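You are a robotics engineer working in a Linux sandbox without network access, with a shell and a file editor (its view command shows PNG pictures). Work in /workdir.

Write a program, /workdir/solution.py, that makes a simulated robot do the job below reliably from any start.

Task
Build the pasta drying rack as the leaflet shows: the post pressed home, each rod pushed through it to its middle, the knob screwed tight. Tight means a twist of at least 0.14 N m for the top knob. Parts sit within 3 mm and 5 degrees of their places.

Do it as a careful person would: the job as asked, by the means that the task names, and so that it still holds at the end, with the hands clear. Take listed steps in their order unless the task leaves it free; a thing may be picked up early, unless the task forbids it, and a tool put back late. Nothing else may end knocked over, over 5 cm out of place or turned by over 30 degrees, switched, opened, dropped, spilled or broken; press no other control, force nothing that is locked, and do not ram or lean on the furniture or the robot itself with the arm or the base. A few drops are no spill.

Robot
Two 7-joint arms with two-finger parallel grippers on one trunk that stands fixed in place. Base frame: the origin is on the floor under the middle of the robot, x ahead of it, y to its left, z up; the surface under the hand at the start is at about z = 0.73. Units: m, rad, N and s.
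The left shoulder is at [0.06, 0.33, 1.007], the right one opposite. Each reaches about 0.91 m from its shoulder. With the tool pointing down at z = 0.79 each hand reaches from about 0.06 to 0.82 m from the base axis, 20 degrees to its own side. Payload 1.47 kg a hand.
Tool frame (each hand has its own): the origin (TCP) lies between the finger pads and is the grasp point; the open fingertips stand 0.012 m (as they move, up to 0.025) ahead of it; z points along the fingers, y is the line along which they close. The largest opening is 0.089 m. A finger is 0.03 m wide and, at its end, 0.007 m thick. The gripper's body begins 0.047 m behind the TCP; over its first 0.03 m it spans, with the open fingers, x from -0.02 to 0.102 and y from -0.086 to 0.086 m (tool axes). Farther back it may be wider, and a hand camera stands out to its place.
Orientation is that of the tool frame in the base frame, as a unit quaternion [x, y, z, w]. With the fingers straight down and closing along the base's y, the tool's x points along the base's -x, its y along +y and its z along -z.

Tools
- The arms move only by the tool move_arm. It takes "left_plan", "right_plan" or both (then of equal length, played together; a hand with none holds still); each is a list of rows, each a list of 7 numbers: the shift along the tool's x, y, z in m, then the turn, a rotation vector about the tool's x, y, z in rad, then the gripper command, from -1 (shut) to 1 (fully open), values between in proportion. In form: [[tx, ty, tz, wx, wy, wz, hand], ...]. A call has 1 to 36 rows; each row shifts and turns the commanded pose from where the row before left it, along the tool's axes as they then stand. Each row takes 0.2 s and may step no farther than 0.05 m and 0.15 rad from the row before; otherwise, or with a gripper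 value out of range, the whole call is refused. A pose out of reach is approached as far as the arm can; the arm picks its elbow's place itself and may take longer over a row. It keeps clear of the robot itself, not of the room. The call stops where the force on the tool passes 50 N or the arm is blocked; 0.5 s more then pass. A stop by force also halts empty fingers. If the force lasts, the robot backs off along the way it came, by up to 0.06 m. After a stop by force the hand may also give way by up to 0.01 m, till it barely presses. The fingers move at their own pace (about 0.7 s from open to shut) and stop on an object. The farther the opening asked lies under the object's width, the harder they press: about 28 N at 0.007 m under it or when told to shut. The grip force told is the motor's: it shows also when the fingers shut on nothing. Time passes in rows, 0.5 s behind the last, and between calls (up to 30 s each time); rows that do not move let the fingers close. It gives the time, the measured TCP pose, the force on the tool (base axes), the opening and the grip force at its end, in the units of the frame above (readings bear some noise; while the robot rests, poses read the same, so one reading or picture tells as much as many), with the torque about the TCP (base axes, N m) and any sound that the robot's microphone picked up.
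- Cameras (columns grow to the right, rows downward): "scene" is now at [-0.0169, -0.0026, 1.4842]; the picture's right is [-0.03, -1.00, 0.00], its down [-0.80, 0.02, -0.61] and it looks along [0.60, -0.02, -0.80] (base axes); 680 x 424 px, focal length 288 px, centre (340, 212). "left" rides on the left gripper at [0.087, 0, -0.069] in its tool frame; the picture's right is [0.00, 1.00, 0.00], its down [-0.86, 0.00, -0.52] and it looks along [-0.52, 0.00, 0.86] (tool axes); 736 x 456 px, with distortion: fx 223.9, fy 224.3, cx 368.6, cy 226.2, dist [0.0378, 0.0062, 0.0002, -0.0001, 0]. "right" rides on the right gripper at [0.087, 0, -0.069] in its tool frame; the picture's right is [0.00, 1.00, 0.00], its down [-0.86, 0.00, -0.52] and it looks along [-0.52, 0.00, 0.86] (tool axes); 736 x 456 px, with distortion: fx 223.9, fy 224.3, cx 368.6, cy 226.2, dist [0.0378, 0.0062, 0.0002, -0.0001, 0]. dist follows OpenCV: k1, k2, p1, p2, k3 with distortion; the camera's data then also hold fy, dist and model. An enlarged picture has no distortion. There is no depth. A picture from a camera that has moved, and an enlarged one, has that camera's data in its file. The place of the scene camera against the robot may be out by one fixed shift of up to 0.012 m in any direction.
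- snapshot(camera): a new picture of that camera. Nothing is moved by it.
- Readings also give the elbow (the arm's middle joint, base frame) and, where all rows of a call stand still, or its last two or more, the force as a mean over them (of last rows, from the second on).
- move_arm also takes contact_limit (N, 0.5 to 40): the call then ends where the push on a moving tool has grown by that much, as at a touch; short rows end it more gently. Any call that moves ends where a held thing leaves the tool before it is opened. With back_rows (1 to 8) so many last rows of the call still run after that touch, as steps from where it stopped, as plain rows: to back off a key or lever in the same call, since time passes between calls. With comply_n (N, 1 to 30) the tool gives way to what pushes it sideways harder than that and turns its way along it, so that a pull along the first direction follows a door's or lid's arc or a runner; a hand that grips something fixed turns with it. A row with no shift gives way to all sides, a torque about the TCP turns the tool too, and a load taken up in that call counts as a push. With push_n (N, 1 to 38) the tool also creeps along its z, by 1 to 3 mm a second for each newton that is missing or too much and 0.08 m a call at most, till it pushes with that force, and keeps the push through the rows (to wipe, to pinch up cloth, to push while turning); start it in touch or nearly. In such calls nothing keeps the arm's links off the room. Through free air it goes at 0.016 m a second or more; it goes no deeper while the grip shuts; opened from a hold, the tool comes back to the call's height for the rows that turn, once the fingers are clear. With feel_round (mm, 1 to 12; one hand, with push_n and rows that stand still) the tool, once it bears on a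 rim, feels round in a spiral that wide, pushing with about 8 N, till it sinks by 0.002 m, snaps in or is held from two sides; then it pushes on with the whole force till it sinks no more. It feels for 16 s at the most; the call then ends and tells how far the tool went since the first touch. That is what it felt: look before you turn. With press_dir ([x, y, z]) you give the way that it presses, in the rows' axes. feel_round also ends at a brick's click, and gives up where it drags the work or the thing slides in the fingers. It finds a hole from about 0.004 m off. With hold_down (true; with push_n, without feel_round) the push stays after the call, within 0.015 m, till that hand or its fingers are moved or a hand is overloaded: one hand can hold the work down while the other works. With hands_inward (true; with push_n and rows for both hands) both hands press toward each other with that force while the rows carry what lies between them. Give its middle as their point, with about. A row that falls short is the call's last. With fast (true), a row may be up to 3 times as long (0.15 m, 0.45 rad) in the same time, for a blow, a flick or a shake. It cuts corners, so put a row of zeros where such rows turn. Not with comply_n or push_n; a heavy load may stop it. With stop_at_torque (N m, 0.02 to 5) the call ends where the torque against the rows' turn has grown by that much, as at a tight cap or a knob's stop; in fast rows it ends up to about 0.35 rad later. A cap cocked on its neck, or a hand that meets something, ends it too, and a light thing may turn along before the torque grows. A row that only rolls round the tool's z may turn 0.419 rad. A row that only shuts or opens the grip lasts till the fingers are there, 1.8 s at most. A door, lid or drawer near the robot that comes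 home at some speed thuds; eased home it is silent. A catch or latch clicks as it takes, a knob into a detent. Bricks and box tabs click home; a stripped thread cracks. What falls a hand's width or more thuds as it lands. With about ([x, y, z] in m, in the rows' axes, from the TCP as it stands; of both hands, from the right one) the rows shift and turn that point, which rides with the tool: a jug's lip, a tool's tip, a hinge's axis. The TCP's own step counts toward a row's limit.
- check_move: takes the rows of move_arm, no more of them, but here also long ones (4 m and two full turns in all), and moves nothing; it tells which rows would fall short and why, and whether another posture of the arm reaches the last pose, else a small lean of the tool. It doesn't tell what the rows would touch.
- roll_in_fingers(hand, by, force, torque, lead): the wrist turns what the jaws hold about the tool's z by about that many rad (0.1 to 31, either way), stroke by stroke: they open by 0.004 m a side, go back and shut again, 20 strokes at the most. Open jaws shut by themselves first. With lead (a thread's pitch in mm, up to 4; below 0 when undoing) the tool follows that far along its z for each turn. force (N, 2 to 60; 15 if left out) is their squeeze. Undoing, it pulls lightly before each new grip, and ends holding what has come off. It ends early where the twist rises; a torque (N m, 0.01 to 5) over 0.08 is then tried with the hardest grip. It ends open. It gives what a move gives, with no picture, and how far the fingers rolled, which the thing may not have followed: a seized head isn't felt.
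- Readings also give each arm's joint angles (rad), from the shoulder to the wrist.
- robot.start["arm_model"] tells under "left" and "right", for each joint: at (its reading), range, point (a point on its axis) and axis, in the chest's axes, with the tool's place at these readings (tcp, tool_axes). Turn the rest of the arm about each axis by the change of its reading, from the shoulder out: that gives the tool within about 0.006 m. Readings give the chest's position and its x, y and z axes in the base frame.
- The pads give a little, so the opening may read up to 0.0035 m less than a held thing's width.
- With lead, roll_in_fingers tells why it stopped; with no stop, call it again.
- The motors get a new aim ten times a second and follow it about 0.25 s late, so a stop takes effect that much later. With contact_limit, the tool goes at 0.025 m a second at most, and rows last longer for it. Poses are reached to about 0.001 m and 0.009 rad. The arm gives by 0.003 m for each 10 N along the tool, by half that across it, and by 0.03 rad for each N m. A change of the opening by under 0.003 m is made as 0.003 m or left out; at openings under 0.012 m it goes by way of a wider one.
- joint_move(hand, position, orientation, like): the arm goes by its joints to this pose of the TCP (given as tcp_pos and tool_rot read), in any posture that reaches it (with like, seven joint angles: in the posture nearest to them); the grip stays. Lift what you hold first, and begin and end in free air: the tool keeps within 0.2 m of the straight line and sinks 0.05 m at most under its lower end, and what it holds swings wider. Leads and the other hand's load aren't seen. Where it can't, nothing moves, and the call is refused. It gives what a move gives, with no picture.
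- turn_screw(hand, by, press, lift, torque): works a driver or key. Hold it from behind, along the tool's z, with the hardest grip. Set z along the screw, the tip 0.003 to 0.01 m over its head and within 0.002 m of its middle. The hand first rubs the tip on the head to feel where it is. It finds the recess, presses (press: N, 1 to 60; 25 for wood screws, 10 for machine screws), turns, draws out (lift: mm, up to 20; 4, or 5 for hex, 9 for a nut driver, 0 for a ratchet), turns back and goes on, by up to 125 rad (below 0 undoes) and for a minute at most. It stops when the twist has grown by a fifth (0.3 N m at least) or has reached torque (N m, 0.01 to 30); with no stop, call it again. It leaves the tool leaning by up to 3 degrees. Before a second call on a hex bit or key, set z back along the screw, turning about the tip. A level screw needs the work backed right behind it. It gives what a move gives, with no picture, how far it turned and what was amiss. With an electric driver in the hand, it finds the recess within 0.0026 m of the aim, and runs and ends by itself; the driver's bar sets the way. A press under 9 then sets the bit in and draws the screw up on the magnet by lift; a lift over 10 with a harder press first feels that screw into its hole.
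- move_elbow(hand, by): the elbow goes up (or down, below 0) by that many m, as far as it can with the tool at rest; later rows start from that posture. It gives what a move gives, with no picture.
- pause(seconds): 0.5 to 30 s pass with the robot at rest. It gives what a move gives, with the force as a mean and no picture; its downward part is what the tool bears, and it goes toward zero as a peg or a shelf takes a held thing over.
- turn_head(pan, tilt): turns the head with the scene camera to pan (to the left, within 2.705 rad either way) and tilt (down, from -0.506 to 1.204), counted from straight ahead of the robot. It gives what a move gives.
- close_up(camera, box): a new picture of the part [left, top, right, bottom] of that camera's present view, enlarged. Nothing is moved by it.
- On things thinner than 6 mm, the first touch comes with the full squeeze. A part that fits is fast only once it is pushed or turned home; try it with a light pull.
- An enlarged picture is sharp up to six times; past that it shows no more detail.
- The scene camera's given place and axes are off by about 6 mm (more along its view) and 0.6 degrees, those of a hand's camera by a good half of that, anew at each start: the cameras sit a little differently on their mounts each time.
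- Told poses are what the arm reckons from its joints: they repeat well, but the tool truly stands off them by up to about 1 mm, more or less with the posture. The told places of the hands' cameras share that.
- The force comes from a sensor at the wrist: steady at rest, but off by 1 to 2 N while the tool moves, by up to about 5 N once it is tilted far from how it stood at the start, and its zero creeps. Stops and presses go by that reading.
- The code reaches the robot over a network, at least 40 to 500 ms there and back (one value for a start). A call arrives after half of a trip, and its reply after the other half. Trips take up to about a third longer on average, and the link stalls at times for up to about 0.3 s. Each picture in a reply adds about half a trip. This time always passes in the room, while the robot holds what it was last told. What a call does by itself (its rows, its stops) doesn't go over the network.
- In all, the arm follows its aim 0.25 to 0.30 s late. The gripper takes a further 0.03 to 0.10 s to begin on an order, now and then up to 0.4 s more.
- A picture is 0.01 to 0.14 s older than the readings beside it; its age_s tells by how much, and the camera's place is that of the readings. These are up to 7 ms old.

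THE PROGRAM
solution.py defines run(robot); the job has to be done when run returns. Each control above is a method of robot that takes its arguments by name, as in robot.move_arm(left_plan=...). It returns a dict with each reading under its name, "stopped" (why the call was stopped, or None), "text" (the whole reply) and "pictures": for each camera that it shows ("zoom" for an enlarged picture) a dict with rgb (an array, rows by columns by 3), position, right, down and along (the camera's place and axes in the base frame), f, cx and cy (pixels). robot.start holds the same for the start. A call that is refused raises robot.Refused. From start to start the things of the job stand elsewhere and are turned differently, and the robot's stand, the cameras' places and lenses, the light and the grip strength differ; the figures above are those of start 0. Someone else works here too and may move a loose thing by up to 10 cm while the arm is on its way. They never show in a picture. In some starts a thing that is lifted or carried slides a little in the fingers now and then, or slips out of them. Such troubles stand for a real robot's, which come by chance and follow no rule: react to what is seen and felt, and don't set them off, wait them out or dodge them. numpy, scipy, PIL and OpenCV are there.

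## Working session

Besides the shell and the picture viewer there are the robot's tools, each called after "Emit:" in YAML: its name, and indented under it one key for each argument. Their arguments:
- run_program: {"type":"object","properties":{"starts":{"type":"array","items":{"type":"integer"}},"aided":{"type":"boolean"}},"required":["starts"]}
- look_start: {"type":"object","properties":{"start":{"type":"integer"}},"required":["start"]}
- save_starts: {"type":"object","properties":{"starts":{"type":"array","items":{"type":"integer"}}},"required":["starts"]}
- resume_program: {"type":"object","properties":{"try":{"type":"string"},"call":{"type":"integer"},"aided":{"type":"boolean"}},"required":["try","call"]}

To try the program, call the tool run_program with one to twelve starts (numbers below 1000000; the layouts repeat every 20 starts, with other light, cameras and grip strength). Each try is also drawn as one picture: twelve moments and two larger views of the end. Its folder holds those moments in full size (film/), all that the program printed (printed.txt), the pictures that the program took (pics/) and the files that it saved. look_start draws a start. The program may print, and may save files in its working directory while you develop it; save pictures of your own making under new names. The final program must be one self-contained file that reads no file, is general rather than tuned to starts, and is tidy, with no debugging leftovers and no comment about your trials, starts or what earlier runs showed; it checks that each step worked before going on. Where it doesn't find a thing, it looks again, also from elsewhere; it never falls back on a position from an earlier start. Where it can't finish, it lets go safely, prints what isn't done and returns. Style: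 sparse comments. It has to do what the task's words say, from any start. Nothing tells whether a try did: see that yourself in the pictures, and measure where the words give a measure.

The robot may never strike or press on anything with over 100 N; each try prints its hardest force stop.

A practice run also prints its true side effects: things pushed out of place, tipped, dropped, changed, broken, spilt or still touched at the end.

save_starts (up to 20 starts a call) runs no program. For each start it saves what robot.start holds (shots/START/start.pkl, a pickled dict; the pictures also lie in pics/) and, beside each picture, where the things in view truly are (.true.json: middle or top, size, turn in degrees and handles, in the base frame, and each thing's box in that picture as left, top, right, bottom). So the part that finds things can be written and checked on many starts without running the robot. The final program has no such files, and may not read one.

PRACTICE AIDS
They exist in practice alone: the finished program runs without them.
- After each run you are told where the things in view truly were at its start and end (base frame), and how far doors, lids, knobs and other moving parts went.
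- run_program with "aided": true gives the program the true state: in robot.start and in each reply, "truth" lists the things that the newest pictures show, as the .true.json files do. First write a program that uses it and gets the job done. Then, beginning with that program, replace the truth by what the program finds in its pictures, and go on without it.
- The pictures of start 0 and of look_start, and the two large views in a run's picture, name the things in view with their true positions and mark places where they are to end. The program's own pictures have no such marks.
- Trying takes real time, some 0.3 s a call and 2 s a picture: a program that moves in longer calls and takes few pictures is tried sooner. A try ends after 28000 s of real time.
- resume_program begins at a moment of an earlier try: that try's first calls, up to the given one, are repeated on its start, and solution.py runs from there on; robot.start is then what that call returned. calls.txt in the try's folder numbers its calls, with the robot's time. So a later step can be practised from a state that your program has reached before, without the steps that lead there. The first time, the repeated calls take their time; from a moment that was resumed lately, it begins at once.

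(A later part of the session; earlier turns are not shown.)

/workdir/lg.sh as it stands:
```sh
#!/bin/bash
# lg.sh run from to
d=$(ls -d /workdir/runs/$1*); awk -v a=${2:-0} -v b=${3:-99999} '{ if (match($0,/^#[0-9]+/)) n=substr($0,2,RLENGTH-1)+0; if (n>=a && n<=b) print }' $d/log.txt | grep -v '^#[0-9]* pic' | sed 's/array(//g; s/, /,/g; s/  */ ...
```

View /workdir/m.png

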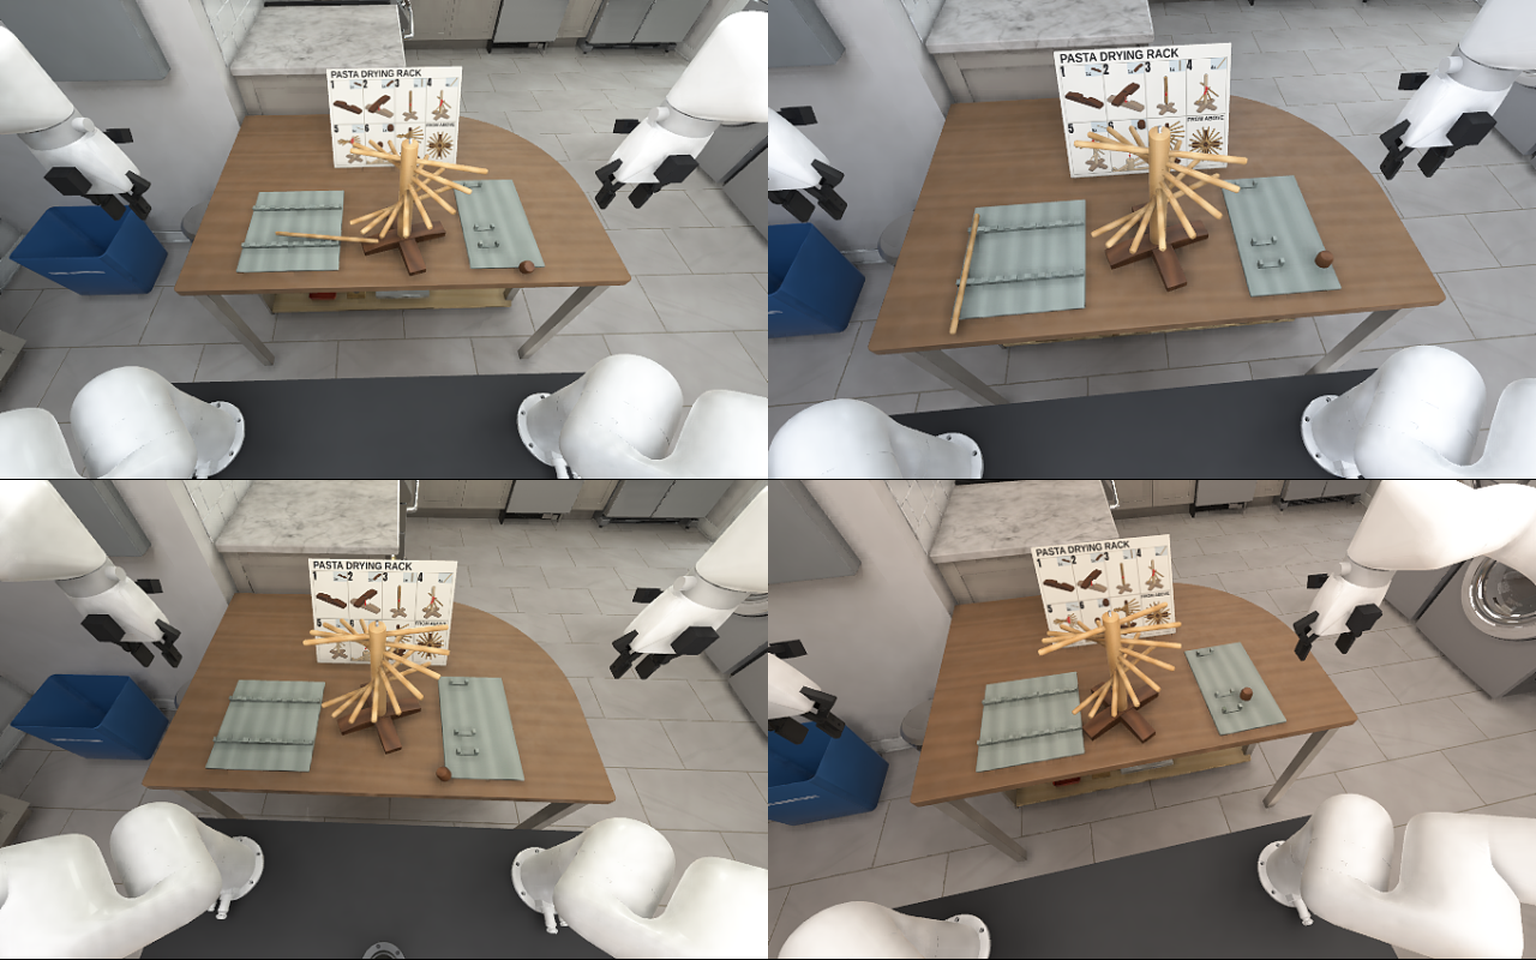

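```bash
cd /workdir && grep -h "check " runs/*/log.txt | head -8 | cut -c1-700; echo; ./lg.sh 021_start0 526 552 330 | cut -c1-420
```

```text
== step 13 check the rods after call 574 cpu 55 wall 1997
== step 14 check the post after call 586 cpu 58 wall 2027
== step 13 check the rods after call 526 cpu 50 wall 1781
== step 14 check the post after call 539 cpu 52 wall 1818
== step 13 check the rods after call 539 cpu 50 wall 2047
== step 14 check the post after call 551 cpu 52 wall 2092
== step 13 check the rods after call 550 cpu 51 wall 1890
== step 13 check the rods after call 1127 cpu 134 wall 3477

#526 t=1066.0 L n=2 contact_limit=6 p=[0.5678,0.364,0.7701] F=[-0.2,0.1,-1.0] T=[-0.01,0.02,-0.01] op=0.0152/0.1 q=[2.5,-0.6,-2.5,1.8,-0.4,1.0,0.2] ey=0.42 
#527 t=1067.4 L n=1 p=[0.5679,0.364,0.7704] F=[-0.26,0.19,-1.27] T=[-0.04,-0.01,0.0] op=0.0116/27.6 q=[2.5,-0.6,-2.5,1.8,-0.4,1.0,0.2] ey=0.42 
 held [ 25.16 -0.17 11.82 -77.73 77.66 -63.35]
 d060 take [[0.96],[0.95]]
#528 t=1073.1 L n=28 p=[0.5386,0.2044,1.0842] F=[-0.4,0.6,-1.3] T=[-0.11,-0.04,-0.01] op=0.0/20.7 q=[2.6,-0.1,-2.3,1.6,0.1,1.5,1.4] ey=0.34 ['heard: thud,thud','stopped in row 22 (left hand): the held thing left the tool; the commanded pose is now the measured one']
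#529 t=1074.5 pause L n=0 seconds=0.5 p=[0.5387,0.2044,1.0843] F=[-0.13,0.44,-1.33] T=[-0.07,0.01,-0.02] op=0.0/21.0 q=[2.6,-0.1,-2.3,1.6,0.1,1.5,1.4] ey=0.34 
#529 t=1074.5 pause R n=0 seconds=0.5 p=[0.5451,-0.0663,1.0464] F=[0.18,-1.67,-0.84] T=[0.25,0.0,-0.02] op=0.0356/28.7 q=[0.9,0.3,-0.5,1.5,0.1,1.4,1.9] ey=-0.24 
#530 t=1075.9 L n=1 p=[0.5387,0.2044,1.0843] F=[-0.14,0.44,-1.33] T=[-0.08,0.02,-0.02] op=0.02/0.1 q=[2.6,-0.1,-2.3,1.6,0.1,1.5,1.4] ey=0.34 
#531 t=1077.2 L n=2 p=[0.5421,0.213,1.1435] F=[-0.1,0.4,-1.3] T=[-0.09,0.01,-0.01] op=0.02/0.1 q=[2.6,-0.2,-2.3,1.4,0.0,1.6,1.4] ey=0.34 
#532 t=1080.0 L n=9 p=[0.3888,0.4497,1.049] F=[-0.9,-0.2,-1.2] T=[0.01,-0.11,0.0] op=0.02/0.0 q=[2.2,0.5,-2.7,2.2,0.2,1.4,-0.6] ey=0.24 
#533 t=1083.3 joint_move L n=0 p=[0.3882,0.4499,1.0492] F=[0.1,0.1,-0.9] T=[-0.03,0.02,-0.01] op=0.02/0.1 q=[0.8,-0.8,-0.8,2.2,-0.5,1.5,0.2] ey=0.48 
#534 t=1084.7 pause L n=0 seconds=0.5 p=[0.3886,0.4494,1.0492] F=[-0.16,0.29,-1.26] T=[-0.06,-0.04,-0.01] op=0.02/0.0 q=[0.8,-0.7,-0.8,2.2,-0.5,1.5,0.2] ey=0.48 
#534 t=1084.7 pause R n=0 seconds=0.5 p=[0.5451,-0.0662,1.0464] F=[-0.33,-2.01,-0.87] T=[0.29,-0.05,-0.01] op=0.0356/27.5 q=[0.9,0.3,-0.5,1.5,0.1,1.4,1.9] ey=-0.24 
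#535 t=1086.1 R n=1 p=[0.5451,-0.0662,1.0463] F=[-0.32,-1.83,-0.94] T=[0.27,-0.07,-0.02] op=0.0552/0.1 q=[0.9,0.3,-0.5,1.5,0.1,1.4,1.9] ey=-0.24 
#536 t=1087.4 R n=2 p=[0.5452,-0.0669,1.106] F=[-0.4,-1.4,-1.0] T=[0.23,-0.07,-0.02] op=0.0552/0.1 q=[0.9,0.3,-0.5,1.3,0.2,1.6,1.9] ey=-0.24 
#537 t=1091.2 R n=14 p=[0.39,-0.451,1.0491] F=[-0.1,-1.9,-1.5] T=[0.29,-0.03,-0.02] op=0.0552/0.1 q=[0.8,-0.7,-0.8,2.2,-0.5,1.5,0.1] ey=-0.48 
 find rack [ 543.17 -67.29 729.1 -0.01 0.03 -162.52]
 d061 rack [[0.85,0.86,0.79]]
#540 t=1097.6 R n=14 p=[0.5431,-0.0665,1.1069] F=[-0.3,-1.6,-1.2] T=[0.25,-0.06,-0.02] op=0.0652/0.0 q=[0.8,0.3,-0.4,1.3,0.1,1.6,1.9] ey=-0.24 
#541 t=1101.0 R n=4 contact_limit=6 p=[0.5429,-0.0672,1.0471] F=[-0.3,-1.6,-1.1] T=[0.26,-0.05,-0.01] op=0.0652/0.0 q=[0.9,0.3,-0.5,1.5,0.1,1.4,1.8] ey=-0.25 
#542 t=1102.6 R n=3 p=[0.5431,-0.0673,1.0473] F=[-0.17,-1.76,-1.0] T=[0.28,-0.02,-0.01] op=0.0652/0.0 q=[0.9,0.3,-0.5,1.5,0.1,1.4,1.8] ey=-0.25 
 trim [-0.12 0.1 -0.2 0. 0. -0.23]
#543 t=1104.7 R n=1 p=[0.5432,-0.0674,1.0476] F=[1.43,-1.39,-0.91] T=[0.25,-0.16,0.0] op=0.036/27.8 q=[0.9,0.3,-0.5,1.5,0.1,1.4,1.8] ey=-0.25 
#544 t=1106.2 R n=3 p=[0.5431,-0.0671,1.0474] F=[0.1,-2.3,2.3] T=[0.28,-0.04,0.25] op=0.0356/27.9 q=[0.9,0.3,-0.5,1.5,0.1,1.4,1.9] ey=-0.25 
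#546 t=1111.7 L n=14 p=[0.3486,0.0434,0.9532] F=[-0.1,0.2,-1.3] T=[-0.07,-0.01,-0.01] op=0.02/0.1 q=[1.8,-0.6,-1.0,2.4,-0.4,0.9,-0.7] ey=0.47 
#549 t=1120.5 L n=34 p=[0.52,0.0574,1.1285] F=[-0.3,-0.2,-1.1] T=[0.06,-0.04,-0.01] op=0.02/0.1 q=[1.3,0.6,-1.1,1.1,0.2,1.8,1.6] ey=0.17 ['left hand out of reach,approached as far as the arm can: row 28 (row 28: the arm would meet the other arm; short by 0.007 m and 0.122 rad)']
#550 t=1121.6 L n=6 p=[0.5197,0.0574,1.1286] F=[-0.3,0.3,-1.2] T=[-0.01,-0.04,-0.01] op=0.02/0.1 q=[1.3,0.6,-1.1,1.1,0.2,1.8,1.6] ey=0.17 ['left hand out of reach,approached as far as the arm can: row 1 (row 1: the arm would meet the other arm; short by 0.035 m and 0.017 rad)']
#551 t=1122.8 L n=6 p=[0.5197,0.0574,1.1286] F=[-0.4,0.2,-1.1] T=[0.01,-0.06,-0.02] op=0.02/0.1 q=[1.3,0.6,-1.1,1.1,0.2,1.8,1.6] ey=0.17 ['left hand out of reach,approached as far as the arm can: row 1 (row 1: the arm would meet the other arm; short by 0.035 m and 0.017 rad)']
 TROUBLE in examine the left hand fell short by 0.176 m (out of reach)
#552 t=1124.2 pause L n=0 seconds=0.5 p=[0.5197,0.0574,1.1286] F=[-0.29,0.18,-1.15] T=[0.03,-0.05,-0.01] op=0.02/0.1 q=[1.3,0.6,-1.1,1.1,0.2,1.8,1.6] ey=0.17 
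#552 t=1124.2 pause R n=0 seconds=0.5 p=[0.5431,-0.0673,1.0474] F=[0.17,-2.32,2.07] T=[0.27,0.01,0.14] op=0.0356/28.3 q=[0.9,0.3,-0.5,1.5,0.1,1.4,1.9] ey=-0.25 
```

```bash
cd /workdir && grep -n "== step 15" runs/021_start1/log.txt runs/021_start5/log.txt; ./lg.sh 021_start1 585 612 520; echo; ./lg.sh 021_start8 84 93 500
```

```text
runs/021_start1/log.txt:790:== step 15 screw the knob tight after call 588 cpu 59 wall 2031
runs/021_start5/log.txt:800:== step 15 screw the knob tight after call 594 cpu 61 wall 2159

#84 t=144.0 R n=24 p=[0.6723,-0.3293,0.9687] F=[0.3,0.4,-0.2] T=[-0.05,0.04,0.0] op=0.0616/0.2 q=[3.0,-1.2,-1.9,0.3,-1.0,2.1,-2.8] ey=-0.33 ['right hand out of reach,approached as far as the arm can: row 23 (row 23: the arm is stretched; short by 0.013 m and 0.122 rad)']
#85 t=144.8 R n=2 p=[0.6724,-0.3302,0.9691] F=[0.1,-0.5,0.5] T=[0.07,-0.01,-0.02] op=0.0616/0.2 q=[3.0,-1.2,-1.9,0.3,-1.0,2.1,-2.8] ey=-0.33 ['right hand out of reach,approached as far as the arm can: row 1 (row 1: the arm is stretched; short by 0.012 m and 0.105 rad)']
#86 t=145.6 R n=2 p=[0.6729,-0.3302,0.9692] F=[-0.6,-0.1,0.3] T=[-0.01,-0.09,0.0] op=0.0616/0.1 q=[3.0,-1.2,-1.9,0.4,-1.0,2.1,-2.8] ey=-0.33 ['right hand out of reach,approached as far as the arm can: row 1 (row 1: the arm is stretched; short by 0.012 m and 0.105 rad)']
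#87 t=146.7 R n=1 p=[0.6729,-0.3303,0.9692] F=[-0.5,0.1,0.3] T=[-0.02,-0.09,0.01] op=0.0616/0.0 q=[3.0,-1.2,-1.9,0.4,-1.0,2.1,-2.8] ey=-0.33 
#88 t=153.5 joint_move R n=0 p=[0.6731,-0.3305,0.9693] F=[0.0,-0.3,0.3] T=[0.03,-0.01,-0.01] op=0.0616/0.1 q=[-0.2,1.1,0.9,0.4,-0.7,2.0,-2.8] ey=-0.34 
#89 t=154.4 R n=2 p=[0.6732,-0.3298,0.9685] F=[0.1,0.0,0.4] T=[0.0,-0.01,0.0] op=0.0616/0.0 q=[-0.2,1.1,0.9,0.5,-0.7,2.0,-2.8] ey=-0.34 ['right hand out of reach,approached as far as the arm can: row 1 (row 1: the arm is stretched; short by 0.011 m and 0.087 rad)']
#90 t=155.2 R n=2 p=[0.6736,-0.3295,0.9685] F=[-0.4,-0.2,0.0] T=[0.01,-0.05,-0.01] op=0.0616/0.1 q=[-0.2,1.1,0.9,0.4,-0.7,2.0,-2.9] ey=-0.33 ['right hand out of reach,approached as far as the arm can: row 1 (row 1: the arm is stretched; short by 0.011 m and 0.087 rad)']
#91 t=156.0 R n=2 p=[0.6736,-0.3296,0.9682] F=[-0.3,-0.7,0.5] T=[0.08,-0.06,-0.03] op=0.0616/0.1 q=[-0.1,1.1,0.9,0.4,-0.7,2.1,-2.9] ey=-0.33 ['right hand out of reach,approached as far as the arm can: row 1 (row 1: the arm is stretched; short by 0.011 m and 0.087 rad)']
 TROUBLE in examine the right hand fell short by 0.011 m (out of reach)
#92 t=157.1 pause L n=0 seconds=0.5 p=[0.3906,0.4505,1.0501] F=[-0.27,0.08,0.33] T=[-0.02,0.0,-0.01] op=0.0888/0.0 q=[0.8,-0.7,-0.8,2.2,-0.5,1.5,0.2] ey=0.48 
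#92 t=157.1 pause R n=0 seconds=0.5 p=[0.6736,-0.3296,0.9685] F=[-0.28,-0.72,0.36] T=[0.1,-0.01,-0.03] op=0.0616/0.0 q=[-0.1,1.1,0.9,0.4,-0.7,2.1,-2.9] ey=-0.33 
#93 t=158.2 pause L n=0 seconds=0.5 p=[0.3906,0.4505,1.0501] F=[-0.24,0.08,0.35] T=[0.03,-0.06,-0.01] op=0.0888/0.0 q=[0.8,-0.7,-0.8,2.2,-0.5,1.5,0.2] ey=0.48 
#93 t=158.2 pause R n=0 seconds=0.5 p=[0.6736,-0.3296,0.9684] F=[-0.28,-0.73,0.35] T=[0.08,-0.07,-0.03] op=0.0616/0.0 q=[-0.1,1.1,0.9,0.4,-0.7,2.1,-2.9] ey=-0.33 awk: warning: command line argument `/workdir/runs/021_start1' is a directory: skipped
awk: warning: command line argument `/workdir/runs/021_start11' is a directory: skipped
awk: warning: command line argument `/workdir/runs/021_start14' is a directory: skipped
awk: warning: command line argument `/workdir/runs/021_start15' is a directory: skipped
```

```bash
cd /workdir && sed -i 's#d=$(ls -d /workdir/runs/$1\*)#d=$(ls -d /workdir/runs/$1* | head -1)#' lg.sh && ./lg.sh 021_start1 589 612 420; echo; ./lg.sh 021_start5 595 640 200 | grep -v "^ d0"
```

```text
#590 t=1066.2 R n=30 p=[0.3057,-0.1342,0.8815] F=[0.3,0.1,0.0] T=[-0.03,0.07,0.01] op=0.0603/0.0 q=[1.9,-1.2,-1.1,2.7,-1.1,1.4,-2.4] ey=-0.57 
 examine knob ([ 288.77,-147.16, 739.09, -0.08, 0.07, 0. ]),[ 0.2888,-0.1471, 0.7541]))
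#593 t=1068.4 R n=3 p=[0.2832,-0.1528,0.8379] F=[0.3,-0.3,0.0] T=[0.04,0.06,0.01] op=0.0603/0.0 q=[1.8,-1.3,-1.2,2.8,-1.2,1.3,-2.4] ey=-0.58 
#595 t=1072.5 R n=5 contact_limit=6 p=[0.288,-0.1485,0.7676] F=[0.4,0.2,0.2] T=[-0.03,0.07,0.01] op=0.0603/0.1 q=[1.9,-1.2,-1.6,2.8,-1.5,1.2,-2.3] ey=-0.57 
#596 t=1073.8 R n=1 p=[0.2879,-0.1486,0.7677] F=[0.19,0.03,0.13] T=[0.01,0.04,0.01] op=0.0328/27.6 q=[1.9,-1.2,-1.6,2.8,-1.5,1.2,-2.3] ey=-0.57 
 held [ 1. 0.4 28.84 66.91 -161.68 -3.13]
 d071 take [[0.94],[0.94]]
#598 t=1075.7 R n=3 p=[0.2829,-0.1541,0.8477] F=[0.6,0.2,-0.1] T=[-0.02,0.1,0.01] op=0.0328/27.8 q=[1.8,-1.3,-1.2,2.8,-1.2,1.4,-2.4] ey=-0.58 
#599 t=1079.6 R n=24 p=[0.3146,-0.4112,0.9304] F=[0.1,-0.2,-0.2] T=[0.03,0.03,0.01] op=0.0328/27.7 q=[1.4,-2.0,-0.8,2.6,-1.1,2.2,-3.1] ey=-0.61 ['right hand out of reach,approached as far as the arm can: row 16 (row 16: joint 2,7 at its end (1 is at the shoulder); short by 0.021 m and 0.0 rad)']
#600 t=1080.6 R n=6 p=[0.3159,-0.411,0.9283] F=[0.0,-0.1,0.0] T=[0.02,0.01,0.01] op=0.0328/27.6 q=[1.4,-2.0,-0.8,2.6,-1.1,2.2,-3.1] ey=-0.61 ['right hand out of reach,approached as far as the arm can: row 1 (row 1: joint 2,7 at its end (1 is at the shoulder); short by 0.023 m and 0.0 rad)']
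#601 t=1081.6 R n=6 p=[0.3157,-0.412,0.9261] F=[0.2,-0.2,0.1] T=[0.02,0.05,0.01] op=0.0328/27.9 q=[1.4,-2.0,-0.8,2.6,-1.2,2.2,-3.1] ey=-0.61 ['right hand out of reach,approached as far as the arm can: row 1 (row 1: joint 2,7 at its end (1 is at the shoulder); short by 0.022 m and 0.0 rad)']
#602 t=1082.8 pause L n=0 seconds=0.5 p=[0.3894,0.4504,1.0497] F=[0.1,0.31,0.21] T=[-0.05,0.01,-0.01] op=0.0484/0.1 q=[0.8,-0.7,-0.8,2.2,-0.5,1.5,0.2] ey=0.48 
#602 t=1082.8 pause R n=0 seconds=0.5 p=[0.3157,-0.412,0.9262] F=[0.19,0.06,0.0] T=[0.0,0.08,0.01] op=0.0328/27.6 q=[1.4,-2.0,-0.8,2.6,-1.2,2.2,-3.1] ey=-0.61 
#603 t=1084.1 pause L n=0 seconds=0.5 p=[0.3894,0.4504,1.0497] F=[0.1,0.32,0.22] T=[-0.06,0.0,0.0] op=0.0484/0.1 q=[0.8,-0.7,-0.8,2.2,-0.5,1.5,0.2] ey=0.48 
#603 t=1084.1 pause R n=0 seconds=0.5 p=[0.3157,-0.412,0.9262] F=[0.16,0.07,-0.03] T=[-0.02,0.06,0.0] op=0.0328/28.3 q=[1.4,-2.0,-0.8,2.6,-1.2,2.2,-3.1] ey=-0.61 
#604 t=1086.0 R n=6 p=[0.3158,-0.4111,0.9766] F=[0.2,0.1,-0.4] T=[-0.02,0.04,0.01] op=0.0328/27.6 q=[1.4,-1.8,-0.7,2.5,-1.0,2.2,-3.0] ey=-0.63 
#605 t=1090.5 R n=18 p=[0.2875,-0.1474,0.8079] F=[0.2,0.2,-0.1] T=[-0.03,0.05,0.01] op=0.0328/27.4 q=[1.9,-1.4,-1.4,2.8,-1.4,1.4,-2.3] ey=-0.58 
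#606 t=1093.9 R n=14 contact_limit=4 p=[0.2883,-0.1476,0.7676] F=[0.1,-0.2,0.5] T=[-0.01,0.05,0.01] op=0.0328/27.7 q=[1.9,-1.3,-1.6,2.8,-1.5,1.3,-2.3] ey=-0.58 ['stopped in row 13 (right hand): touch']
#607 t=1095.0 R n=1 p=[0.2883,-0.1476,0.7676] F=[0.22,0.11,0.06] T=[-0.01,0.05,0.01] op=0.0407/0.0 q=[1.9,-1.3,-1.6,2.8,-1.5,1.3,-2.3] ey=-0.58 
#608 t=1096.2 R n=2 p=[0.2845,-0.1507,0.8279] F=[-0.2,0.4,0.0] T=[-0.06,0.0,-0.01] op=0.0407/0.1 q=[1.9,-1.4,-1.3,2.8,-1.3,1.4,-2.3] ey=-0.58 
#609 t=1104.0 R n=35 p=[0.3892,-0.4508,1.0493] F=[0.1,0.2,0.0] T=[-0.02,0.04,0.01] op=0.0407/0.1 q=[0.8,-0.7,-0.8,2.2,-0.5,1.5,0.1] ey=-0.47 
 find rack [ 469.25 32.57 729.72 -0.01 0.01 -158.96]
 d072 rack [[0.9,0.87,0.81]]

#596 t=1154.0 R n=7 p=[0.5027,-0.4215,0.8719] F=[-0.4,-0.9,0.2] T=[0.15,-0.05,0.0] op=0.06/0.1 q=[1.7,-0.2,-1.9,2.2,-0.3,0.9,0.2] ey=-0.41 
#597 t=1155.3 R n=2 p=[0.5035,-0.4219,0.8739] F=[-0.6,-0.6,0.0] T=[0.11,-0.08,-0.01] op=0.06/0.1 q=[1.7,-0.2,-1.9,2.2,-0.3,0.9,0.2] ey=-0.40 
 examine knob ([ 528.07,-421.43, 738.75, -0. , 0.21, -0. ]),[ 0.5281,-0.4214, 0.7537]))
#600 t=1158.1 R n=3 p=[0.5282,-0.4222,0.8388] F=[-0.7,-0.7,0.1] T=[0.12,-0.09,-0.01] op=0.06/0.0 q=[1.9,-0.4,-2.1,2.2,-0.5,0.8,0.4] ey=-0.45 
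#602 t=1162.4 R n=4 contact_limit=6 p=[0.5286,-0.4213,0.779] F=[-1.5,-1.1,1.4] T=[0.14,-0.11,0.01] op=0.06/0.1 q=[2.1,-0.5,-2.2,2.2,-0.7,0.7,0.5] ey=-0.47 ['stopped in row 4 (right hand): touch']
#603 t=1163.5 R n=1 p=[0.5283,-0.4222,0.7788] F=[-0.84,-0.8,0.47] T=[0.14,-0.08,0.0] op=0.06/0.2 q=[2.1,-0.5,-2.2,2.2,-0.7,0.7,0.5] ey=-0.47 
#604 t=1164.8 R n=2 p=[0.5274,-0.4218,0.8383] F=[-0.4,-0.7,-0.2] T=[0.11,-0.05,-0.01] op=0.06/0.1 q=[1.9,-0.4,-2.1,2.2,-0.5,0.8,0.4] ey=-0.45 
 held None
#605 t=1166.3 R n=3 p=[0.4973,-0.4162,0.8769] F=[-0.5,-0.8,0.2] T=[0.15,-0.06,-0.01] op=0.06/0.0 q=[1.6,-0.2,-1.8,2.3,-0.2,0.8,0.2] ey=-0.39 
 examine knob ([ 527.97,-421.44, 739.03, 0.04, 0.21, 0. ]),[ 0.528 ,-0.4214, 0.754 ]))
#608 t=1168.9 R n=3 p=[0.5282,-0.4217,0.8385] F=[-0.7,-0.7,0.1] T=[0.12,-0.09,-0.01] op=0.06/0.0 q=[1.9,-0.4,-2.1,2.2,-0.5,0.8,0.4] ey=-0.45 
#610 t=1173.2 R n=5 contact_limit=6 p=[0.5276,-0.4229,0.7782] F=[-1.2,-1.9,1.3] T=[0.13,-0.1,-0.02] op=0.06/0.0 q=[2.0,-0.6,-2.2,2.2,-0.7,0.7,0.5] ey=-0.47 ['stopped in row 5 (right hand): touch']
#611 t=1174.3 R n=1 p=[0.5278,-0.4224,0.7785] F=[-1.23,-2.0,1.02] T=[0.12,-0.1,-0.01] op=0.06/0.0 q=[2.0,-0.6,-2.2,2.2,-0.7,0.7,0.5] ey=-0.47 
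#612 t=1175.5 R n=2 p=[0.5272,-0.4214,0.8381] F=[-0.9,-0.9,0.1] T=[0.15,-0.11,-0.01] op=0.06/0.1 q=[1.9,-0.4,-2.0,2.2,-0.5,0.8,0.4] ey=-0.45 
 held None
#613 t=1177.0 R n=3 p=[0.4981,-0.4143,0.8785] F=[-0.7,-0.8,0.2] T=[0.15,-0.09,-0.01] op=0.06/0.0 q=[1.6,-0.2,-1.8,2.3,-0.3,0.9,0.2] ey=-0.40 
 examine knob ([ 528.05,-421.48, 738.84, 0.04, 0.2 , 0. ]),[ 0.5281,-0.4215, 0.7538]))
#616 t=1179.7 R n=3 p=[0.5284,-0.4208,0.8387] F=[-0.7,-0.8,0.5] T=[0.14,-0.1,-0.01] op=0.06/0.2 q=[1.9,-0.4,-2.1,2.2,-0.5,0.8,0.4] ey=-0.45 
#618 t=1184.0 R n=5 contact_limit=6 p=[0.5286,-0.4203,0.7787] F=[-1.5,-0.5,2.0] T=[0.17,-0.12,0.01] op=0.06/0.1 q=[2.0,-0.5,-2.2,2.2,-0.7,0.7,0.5] ey=-0.47 ['stopped in row 5 (right hand): touch']
#619 t=1185.1 R n=1 p=[0.5286,-0.4203,0.7787] F=[-1.23,-0.1,1.45] T=[0.16,-0.12,0.02] op=0.06/0.7 q=[2.0,-0.5,-2.2,2.2,-0.7,0.7,0.5] ey=-0.47 
#620 t=1186.3 R n=2 p=[0.5285,-0.4199,0.839] F=[-0.8,-1.0,0.0] T=[0.16,-0.1,-0.01] op=0.06/0.0 q=[1.9,-0.4,-2.1,2.2,-0.5,0.8,0.4] ey=-0.45 
 held None
#621 t=1193.3 R n=30 p=[0.3411,0.0715,0.8727] F=[-0.6,-0.7,0.3] T=[0.11,-0.07,0.0] op=0.06/0.1 q=[1.6,0.2,-0.6,2.1,0.2,0.9,-0.1] ey=-0.22 
 examine knob None
#623 t=1195.3 R n=2 p=[0.339,0.1072,0.8727] F=[-0.9,-0.9,0.0] T=[0.14,-0.12,-0.01] op=0.06/0.1 q=[1.6,0.3,-0.6,2.0,0.2,0.9,-0.2] ey=-0.20 
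#624 t=1196.6 R n=2 p=[0.3407,0.1074,0.8739] F=[-0.8,-0.9,0.1] T=[0.15,-0.11,-0.01] op=0.06/0.0 q=[1.6,0.3,-0.6,2.0,0.2,0.9,-0.2] ey=-0.20 
 examine knob None
#626 t=1202.5 R n=18 p=[0.3998,-0.359,1.1092] F=[-1.2,-0.6,0.1] T=[0.1,-0.14,0.04] op=0.06/0.0 q=[1.0,-1.1,-0.6,2.4,-0.8,1.4,0.6] ey=-0.56 
#628 t=1205.6 R n=8 p=[0.4968,-0.4154,0.8732] F=[-0.9,-0.8,-0.1] T=[0.13,-0.11,-0.01] op=0.06/0.1 q=[1.5,-0.8,-1.5,2.2,-0.9,1.2,0.6] ey=-0.54 
 examine knob ([ 527.94,-421.56, 738.71, 0.04, 0.24, 0. ]),[ 0.528 ,-0.4216, 0.7537]))
#631 t=1209.0 R n=3 p=[0.5271,-0.4221,0.839] F=[-0.8,-0.6,0.2] T=[0.12,-0.11,-0.01] op=0.06/0.1 q=[1.7,-0.8,-1.7,2.1,-0.9,1.1,0.7] ey=-0.54 
#633 t=1213.3 R n=4 contact_limit=6 p=[0.5277,-0.4219,0.7789] F=[-1.4,-0.9,1.2] T=[0.11,-0.14,0.0] op=0.06/0.0 q=[1.8,-0.9,-1.9,2.1,-1.1,1.0,0.7] ey=-0.55 ['stopped in row 4 (right hand): touch']
#634 t=1214.4 R n=1 p=[0.5277,-0.4219,0.7789] F=[-1.11,-0.88,0.97] T=[0.11,-0.14,-0.01] op=0.06/0.2 q=[1.8,-0.9,-1.9,2.1,-1.1,1.0,0.7] ey=-0.55 
#635 t=1215.7 R n=2 p=[0.5281,-0.4228,0.8384] F=[-1.2,-0.8,0.1] T=[0.12,-0.16,-0.01] op=0.06/0.0 q=[1.7,-0.8,-1.7,2.1,-0.9,1.1,0.6] ey=-0.54 
 held None
#636 t=1217.2 R n=3 p=[0.4978,-0.4165,0.8773] F=[-1.0,-0.7,0.2] T=[0.12,-0.13,-0.01] op=0.06/0.2 q=[1.5,-0.8,-1.5,2.2,-0.9,1.1,0.6] ey=-0.53 
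 examine knob ([ 528.19,-421.66, 738.55, 0.05, 0.2 , 0. ]),[ 0.5282,-0.4217, 0.7536]))
#639 t=1219.9 R n=3 p=[0.5288,-0.422,0.8378] F=[-0.8,-0.6,0.3] T=[0.11,-0.1,0.0] op=0.06/0.0 q=[1.7,-0.8,-1.7,2.1,-0.9,1.1,0.6] ey=-0.54 
```

```bash
cd /workdir && ./lg.sh 021_start15 548 590 260 | grep -v "pause"; echo; ./lg.sh 021_start4 590 632 260 | grep -v pause
```

```text
#548 t=998.4 L n=8 p=[0.4864,0.134,1.1261] F=[0.2,-0.2,-0.1] T=[0.02,0.05,-0.02] op=0.0283/0.1 q=[1.7,-0.3,-1.1,1.7,-0.1,1.4,2.2] ey=0.39 
 rod offset 8 [-0.03 -0.04 -0.56 0.12 -0.16 -0. ] at [ 0.5096 -0.0617 1.0379] rack [509.3 -61.16 729.16 -0. 0.04 16.74] true [0.51,-0.061,1.038]
 d064 offset [[0.91,0.89,0.74,0.75],[0.87,0.91,0.85,0.87]]
== step 13 check the rods after call 550 cpu 51 wall 1890
#552 t=1002.3 L n=1 p=[0.4863,0.134,1.126] F=[0.01,-0.19,-0.2] T=[0.02,0.05,-0.03] op=0.0483/0.0 q=[1.7,-0.3,-1.1,1.7,-0.1,1.4,2.2] ey=0.39 
#553 t=1003.7 L n=2 p=[0.4852,0.1457,1.1846] F=[0.0,0.1,0.0] T=[0.0,0.03,-0.02] op=0.0483/0.1 q=[1.7,-0.3,-1.2,1.5,-0.1,1.6,2.2] ey=0.38 
#554 t=1007.1 L n=13 p=[0.3899,0.4499,1.0497] F=[0.2,-0.5,-0.1] T=[0.08,0.05,-0.01] op=0.0483/0.1 q=[1.3,-1.3,-0.9,2.1,-0.9,1.9,0.6] ey=0.60 
#555 t=1008.6 joint_move L n=0 p=[0.3897,0.4498,1.0495] F=[0.0,0.0,0.1] T=[0.0,0.03,-0.02] op=0.0483/0.0 q=[0.8,-0.7,-0.8,2.2,-0.5,1.5,0.2] ey=0.48 
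#557 t=1011.1 R n=1 p=[0.5089,-0.0611,1.0449] F=[-0.51,-0.24,1.54] T=[0.02,-0.12,0.02] op=0.0561/0.1 q=[0.7,0.2,-0.2,1.6,0.0,1.4,2.0] ey=-0.27 
#558 t=1012.2 R n=2 p=[0.5088,-0.0615,1.1049] F=[-0.3,-0.1,0.2] T=[0.02,-0.1,0.0] op=0.0561/0.0 q=[0.7,0.2,-0.2,1.4,0.0,1.5,2.0] ey=-0.27 
#559 t=1016.0 R n=15 p=[0.3895,-0.4494,1.0462] F=[-0.5,-0.2,0.7] T=[0.02,-0.11,0.02] op=0.0561/0.1 q=[0.6,-0.6,-0.7,2.2,-0.4,1.4,0.0] ey=-0.43 
#560 t=1017.0 R n=1 p=[0.3904,-0.4506,1.0499] F=[-0.2,0.0,0.5] T=[0.0,-0.07,0.01] op=0.0561/0.1 q=[0.6,-0.6,-0.7,2.2,-0.4,1.4,0.0] ey=-0.43 
#561 t=1018.2 joint_move R n=0 p=[0.3907,-0.4504,1.0495] F=[-0.4,-0.3,0.6] T=[0.04,-0.1,0.02] op=0.0561/0.0 q=[0.9,-0.8,-0.8,2.2,-0.6,1.5,0.2] ey=-0.49 
 find rack [509.54 -61.2 729.27 0.01 0.01 16.72]
 d065 rack [[0.84,0.89,0.8]]
 all rods [-1.1 0.3 -0.9 21.5 -1.3 -0.9 -0.9 -0.1 -0.3] [0.75 0.82 0.88 0.76 0.92 0.9 0.77 0.85 0.87]
 d066 rods [[0.89,0.9,0.87,0.87]]
#565 t=1024.9 R n=14 p=[0.5093,-0.0613,1.1084] F=[-0.7,-0.2,1.1] T=[0.03,-0.14,0.02] op=0.0651/0.0 q=[1.1,0.2,-0.7,1.4,0.1,1.6,0.5] ey=-0.25 
#566 t=1028.0 R n=4 contact_limit=6 p=[0.5101,-0.061,1.0631] F=[-0.4,0.1,1.5] T=[0.03,-0.08,0.01] op=0.0651/0.7 q=[1.1,0.2,-0.6,1.6,0.1,1.4,0.5] ey=-0.26 ['stopped in row 4 (right hand): touch']
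#567 t=1030.4 R n=4 p=[0.5108,-0.0621,1.0628] F=[-3.05,-0.87,22.55] T=[-0.21,-0.04,-0.02] op=0.0655/11.9 q=[1.1,0.2,-0.6,1.6,0.1,1.4,0.5] ey=-0.26 
#568 t=1032.0 R n=4 p=[0.511,-0.0622,1.0588] F=[-5.06,-3.95,38.45] T=[-0.18,-0.03,-0.15] op=0.0735/20.7 q=[1.1,0.2,-0.6,1.6,0.1,1.4,0.5] ey=-0.26 
#569 t=1033.6 R n=4 p=[0.5098,-0.06,1.0371] F=[0.99,-0.77,29.16] T=[0.06,-0.04,-0.05] op=0.0924/16.7 q=[1.1,0.2,-0.6,1.6,0.1,1.4,0.5] ey=-0.26 
 TROUBLE in trim the right hand fell short by 0.010 m (out of reach)
#572 t=1042.6 R n=1 p=[0.5106,-0.0603,1.0427] F=[-0.58,-0.45,8.9] T=[0.01,-0.08,0.05] op=0.0916/0.0 q=[1.1,0.2,-0.6,1.6,0.1,1.4,0.5] ey=-0.26 
#573 t=1043.9 R n=2 p=[0.5075,-0.0601,1.0804] F=[-0.1,-0.1,0.8] T=[0.01,-0.08,0.02] op=0.0884/0.0 q=[1.1,0.2,-0.6,1.5,0.1,1.5,0.5] ey=-0.25 
#574 t=1047.7 R n=15 p=[0.3863,-0.4512,1.04] F=[-0.4,0.0,0.7] T=[0.01,-0.11,0.02] op=0.0884/0.1 q=[0.8,-0.7,-0.8,2.2,-0.5,1.5,0.2] ey=-0.48 
#575 t=1048.8 R n=1 p=[0.3908,-0.4499,1.0495] F=[-0.5,-0.1,0.6] T=[0.02,-0.12,0.02] op=0.0884/0.1 q=[0.8,-0.7,-0.8,2.2,-0.5,1.5,0.2] ey=-0.48 
 find rack [509.66 -61.15 729.33 -0.01 0. 16.78]
 d067 rack [[0.86,0.91,0.84]]
 find rack [509.79 -61.2 729.38 0.01 -0. 16.72]
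 d068 rack [[0.87,0.87,0.82]]
 all rods [-1.5 0.3 -0.7 22. -0.9 -0.5 -0.5 0.3 -0. ] [0.7 0.86 0.85 0.75 0.89 0.91 0.84 0.83 0.88]
 d069 rods [[0.91,0.92,0.9,0.88]]
#583 t=1060.3 R n=14 p=[0.5092,-0.061,1.1058] F=[-0.3,-0.2,0.5] T=[0.04,-0.09,0.01] op=0.0645/0.1 q=[1.0,0.2,-0.6,1.4,0.1,1.5,0.5] ey=-0.26 
#584 t=1063.3 R n=4 contact_limit=6 p=[0.5101,-0.0607,1.0632] F=[-0.6,-0.1,1.2] T=[0.05,-0.11,0.01] op=0.0649/0.1 q=[1.1,0.2,-0.6,1.6,0.1,1.4,0.5] ey=-0.26 ['stopped in row 4 (right hand): touch']
#585 t=1065.7 R n=4 p=[0.5107,-0.0617,1.0625] F=[-3.67,-1.86,22.73] T=[-0.32,-0.07,0.07] op=0.0659/9.0 q=[1.1,0.2,-0.6,1.6,0.1,1.4,0.5] ey=-0.26 
#586 t=1067.3 R n=4 p=[0.5111,-0.0616,1.0594] F=[-6.2,-4.99,40.54] T=[-0.27,0.04,-0.12] op=0.0729/20.6 q=[1.1,0.2,-0.6,1.6,0.1,1.4,0.5] ey=-0.26 
#587 t=1068.6 R n=4 p=[0.5123,-0.0613,1.0588] F=[-1.3,-0.2,7.2] T=[-0.01,-0.07,0.01] op=0.0664/5.0 q=[1.1,0.2,-0.6,1.6,0.1,1.4,0.5] ey=-0.26 ['stops so far: 1,the hardest at 52 N','stopped in row 3 (right hand): the force on the tool passed its limit at 52 N (
 TROUBLE in trim the right hand fell short by 0.012 m (stopped in row 3 (right hand): the force on the tool passed its limit at 52 N (the readings are from after the stop); the commanded pose is now the measured one)
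#590 t=1073.1 R n=1 p=[0.5124,-0.0613,1.061] F=[-0.31,-0.1,1.55] T=[0.05,-0.07,0.02] op=0.0848/0.2 q=[1.1,0.2,-0.6,1.6,0.1,1.4,0.5] ey=-0.26 ['stops so far: 1,the hardest at 52 N']

 sight: held moved [ 1.25 -0.14 -0.39 0.08 -0.53 0. ] rack [ 545. -149.45 729.41 0.02 0.01 15.94]
 d072 sight [[0.0,0.65,0.87,0.85],[0.0,0.0,0.89,0.9],[0.93,0.91,0.79,0.89]]
#591 t=983.8 R n=3 p=[0.545,-0.1502,1.1087] F=[0.62,0.54,0.04] T=[-0.05,0.07,0.0] op=0.0321/27.3 q=[1.1,0.2,-0.9,1.5,0.2,1.5,0.8] ey=-0.26 
 trim [ 0.33 0.44 -0.41 0.29 0.15 -0.08]
 sight: held moved [-0.11 0.31 0.02 0.09 0.12 0. ] rack [ 544.97 -149.69 729.33 0.01 0.02 15.9 ]
 d073 sight [[0.0,0.6,0.88,0.82],[0.0,0.0,0.88,0.9],[0.93,0.9,0.77,0.87]]
#595 t=986.0 R n=3 p=[0.5449,-0.1509,1.1063] F=[0.89,0.29,0.39] T=[-0.03,0.11,0.0] op=0.0321/27.3 q=[1.1,0.2,-0.9,1.5,0.2,1.5,0.8] ey=-0.27 
#596 t=987.2 R n=3 p=[0.5449,-0.1499,1.1064] F=[0.74,0.4,0.26] T=[-0.05,0.1,0.0] op=0.0321/27.0 q=[1.1,0.2,-0.8,1.5,0.2,1.5,0.8] ey=-0.26 
 trim [-0.27 -0.08 -0.22 0.29 0.15 -0.08]
#597 t=989.1 R n=10 contact_limit=3 p=[0.545,-0.1499,1.0988] F=[0.5,0.5,-0.1] T=[-0.04,0.1,0.02] op=0.0321/27.3 q=[1.1,0.2,-0.8,1.5,0.2,1.5,0.8] ey=-0.26 ['stopped in row 6 (right hand): touch']
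#598 t=990.1 R n=1 p=[0.545,-0.1499,1.0989] F=[0.67,0.53,0.37] T=[-0.09,0.07,0.0] op=0.0484/0.0 q=[1.1,0.2,-0.8,1.5,0.2,1.5,0.8] ey=-0.26 
 knob gap [ 0.05 0.01 7.61 -0. -0.09 0. ]
 d074 gap [[0.0,0.0,0.88,0.88],[0.93,0.9,0.71,0.91]]
#601 t=992.0 R n=3 p=[0.5453,-0.1501,1.0969] F=[0.67,0.09,0.28] T=[0.01,0.1,0.01] op=0.0484/0.1 q=[1.1,0.2,-0.8,1.5,0.2,1.5,0.8] ey=-0.26 
#602 t=993.3 R n=3 p=[0.5449,-0.15,1.0959] F=[0.8,0.28,0.14] T=[-0.04,0.1,0.0] op=0.0484/0.1 q=[1.1,0.2,-0.8,1.5,0.2,1.5,0.8] ey=-0.27 
#603 t=994.5 R n=3 p=[0.5449,-0.1499,1.0959] F=[0.65,0.11,0.27] T=[-0.01,0.08,-0.01] op=0.0484/0.1 q=[1.1,0.2,-0.8,1.5,0.1,1.5,0.8] ey=-0.26 
 trim [-0.24 0.19 0.18 -0.19 0.18 -0.08]
#604 t=997.9 L n=13 p=[0.5268,0.0501,1.1248] F=[-0.4,-0.2,0.7] T=[0.1,-0.02,0.06] op=0.0284/0.1 q=[0.9,-0.0,-0.6,1.8,0.7,1.1,1.7] ey=0.32 
 rod offset 8 [ 0.06 0.09 0.03 0.22 -0.61 0. ] at [ 0.5449 -0.1498 1.0381] rack [ 544.91 -149.91 729.23 -0.01 0.01 16.08] true [0.544,-0.149,1.038]
 d075 offset [[0.93,0.69,0.71,0.71],[0.92,0.91,0.73,0.73]]
#607 t=1001.3 L n=10 p=[0.5323,-0.0199,1.0454] F=[-0.04,-0.44,0.65] T=[0.1,-0.01,0.03] op=0.0284/0.0 q=[1.0,0.1,-0.5,1.9,0.8,0.9,1.7] ey=0.28 
#608 t=1002.3 L n=1 p=[0.5323,-0.0198,1.0454] F=[-0.27,-0.26,0.74] T=[0.09,-0.01,0.04] op=0.0172/0.1 q=[1.0,0.1,-0.5,1.9,0.8,0.9,1.7] ey=0.28 
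#609 t=1067.4 roll_in_fingers R n=0 by=15.71 torque=0.1 lead=1.0 p=[0.544,-0.1471,1.0941] F=[0.82,0.25,0.21] T=[-0.06,0.1,0.0] op=0.048/0.0 q=[1.1,0.2,-0.8,1.5,0.1,1.5,0.9] ey=-0.27 ['fingers rolled: 15.708','strokes: 7']
#610 t=1132.4 roll_in_fingers R n=0 by=15.71 torque=0.1 lead=1.0 p=[0.5436,-0.148,1.0919] F=[1.06,0.06,0.65] T=[0.0,0.16,0.01] op=0.048/0.1 q=[1.1,0.2,-0.8,1.5,0.1,1.5,0.9] ey=-0.27 ['fingers rolled: 15.708','strokes: 7']
#611 t=1170.3 roll_in_fingers R n=0 by=15.71 torque=0.1 lead=1.0 p=[0.5437,-0.1486,1.0912] F=[0.99,0.51,0.42] T=[-0.05,0.14,0.01] op=0.0484/0.1 q=[1.0,0.2,-0.7,1.5,0.1,1.5,-0.3] ey=-0.28 ['fingers rolled: 6.039','strokes: 5','stopped: the twist at the wrist ro
 knob gap [ 0.02 -0. 1.31 0.14 -0.06 0. ]
 d076 gap [[0.0,0.0,0.92,0.85],[0.94,0.91,0.73,0.74]]
#614 t=1183.4 roll_in_fingers R n=0 by=1.0 torque=0.22 lead=1.0 p=[0.5435,-0.1483,1.0911] F=[0.87,0.45,0.06] T=[-0.05,0.1,0.0] op=0.048/0.1 q=[1.0,0.2,-0.7,1.5,0.1,1.5,-0.1] ey=-0.28 ['fingers rolled: 0.017','strokes: 2','stopped: the twist at the wrist rose t
== step 16 look the rack over after call 614 cpu 60 wall 2165
#616 t=1185.5 L n=1 p=[0.5323,-0.0201,1.0454] F=[-0.01,0.07,0.57] T=[0.07,0.01,0.02] op=0.0377/0.0 q=[1.0,0.1,-0.5,1.9,0.8,0.9,1.7] ey=0.28 
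#617 t=1186.6 L n=2 p=[0.5282,0.0185,1.0907] F=[-0.2,0.0,0.0] T=[0.02,-0.02,0.04] op=0.0377/0.0 q=[0.9,0.0,-0.5,1.9,0.7,1.0,1.7] ey=0.31 
#618 t=1190.6 L n=17 p=[0.3903,0.4501,1.0484] F=[-0.1,0.0,0.3] T=[0.01,-0.01,0.01] op=0.0377/0.1 q=[0.8,-0.7,-0.8,2.2,-0.5,1.5,0.1] ey=0.48 
#620 t=1192.8 R n=1 p=[0.5434,-0.1483,1.0911] F=[0.8,0.51,0.43] T=[-0.08,0.11,0.02] op=0.068/0.0 q=[1.0,0.2,-0.7,1.5,0.1,1.5,-0.1] ey=-0.28 
#621 t=1193.8 R n=2 p=[0.5424,-0.1483,1.1508] F=[1.2,0.3,0.1] T=[-0.02,0.16,0.03] op=0.068/0.1 q=[0.9,0.2,-0.7,1.3,0.1,1.7,-0.2] ey=-0.27 
#622 t=1196.8 R n=12 p=[0.3896,-0.4499,1.0493] F=[1.1,0.1,0.2] T=[-0.03,0.15,0.01] op=0.068/0.0 q=[0.7,-0.7,-0.8,2.2,-0.5,1.5,0.1] ey=-0.46 
 find rack [ 544.43 -149.12 729.55 -0.01 -0. 11.95]
 d077 rack [[0.85,0.89,0.72]]
 all rods [-0.3 -1.5 -1.4 -2.3 -1.2 -0.5 -0.7 0.8 2. ] [0.67 0.85 0.82 0.86 0.91 0.79 0.79 0.78 0.78]
 d078 rods [[0.87,0.92,0.72,0.78]]
#626 t=1202.7 R n=13 p=[0.5444,-0.1484,1.1076] F=[1.2,-0.1,0.1] T=[0.02,0.12,0.0] op=0.0652/0.0 q=[0.9,0.2,-0.6,1.5,0.1,1.5,0.4] ey=-0.28 
#627 t=1205.6 R n=4 contact_limit=6 p=[0.5449,-0.1488,1.0642] F=[1.1,0.2,1.4] T=[-0.03,0.16,0.01] op=0.0629/0.1 q=[0.9,0.2,-0.6,1.6,0.1,1.4,0.4] ey=-0.28 ['stopped in row 4 (right hand): touch']
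#628 t=1207.6 R n=4 p=[0.5449,-0.1499,1.0641] F=[-2.43,-0.54,24.17] T=[-0.24,0.25,0.01] op=0.0624/9.3 q=[0.9,0.1,-0.6,1.6,0.1,1.4,0.4] ey=-0.28 
#629 t=1209.1 R n=4 p=[0.5455,-0.1496,1.0602] F=[-9.09,-3.63,45.43] T=[-0.4,0.33,0.03] op=0.0724/22.4 q=[0.9,0.1,-0.6,1.6,0.1,1.4,0.4] ey=-0.28 
#630 t=1210.1 R n=4 p=[0.5462,-0.1495,1.0623] F=[-1.3,0.6,5.8] T=[0.04,0.22,0.03] op=0.0652/1.1 q=[0.9,0.1,-0.6,1.6,0.1,1.4,0.4] ey=-0.28 ['stops so far: 1,the hardest at 56 N','stopped in row 3 (right hand): the force on the tool passed its limit at 56 N (the
 TROUBLE in trim the right hand fell short by 0.015 m (stopped in row 3 (right hand): the force on the tool passed its limit at 56 N (the readings are from after the stop); the commanded pose is now the measured one)
```

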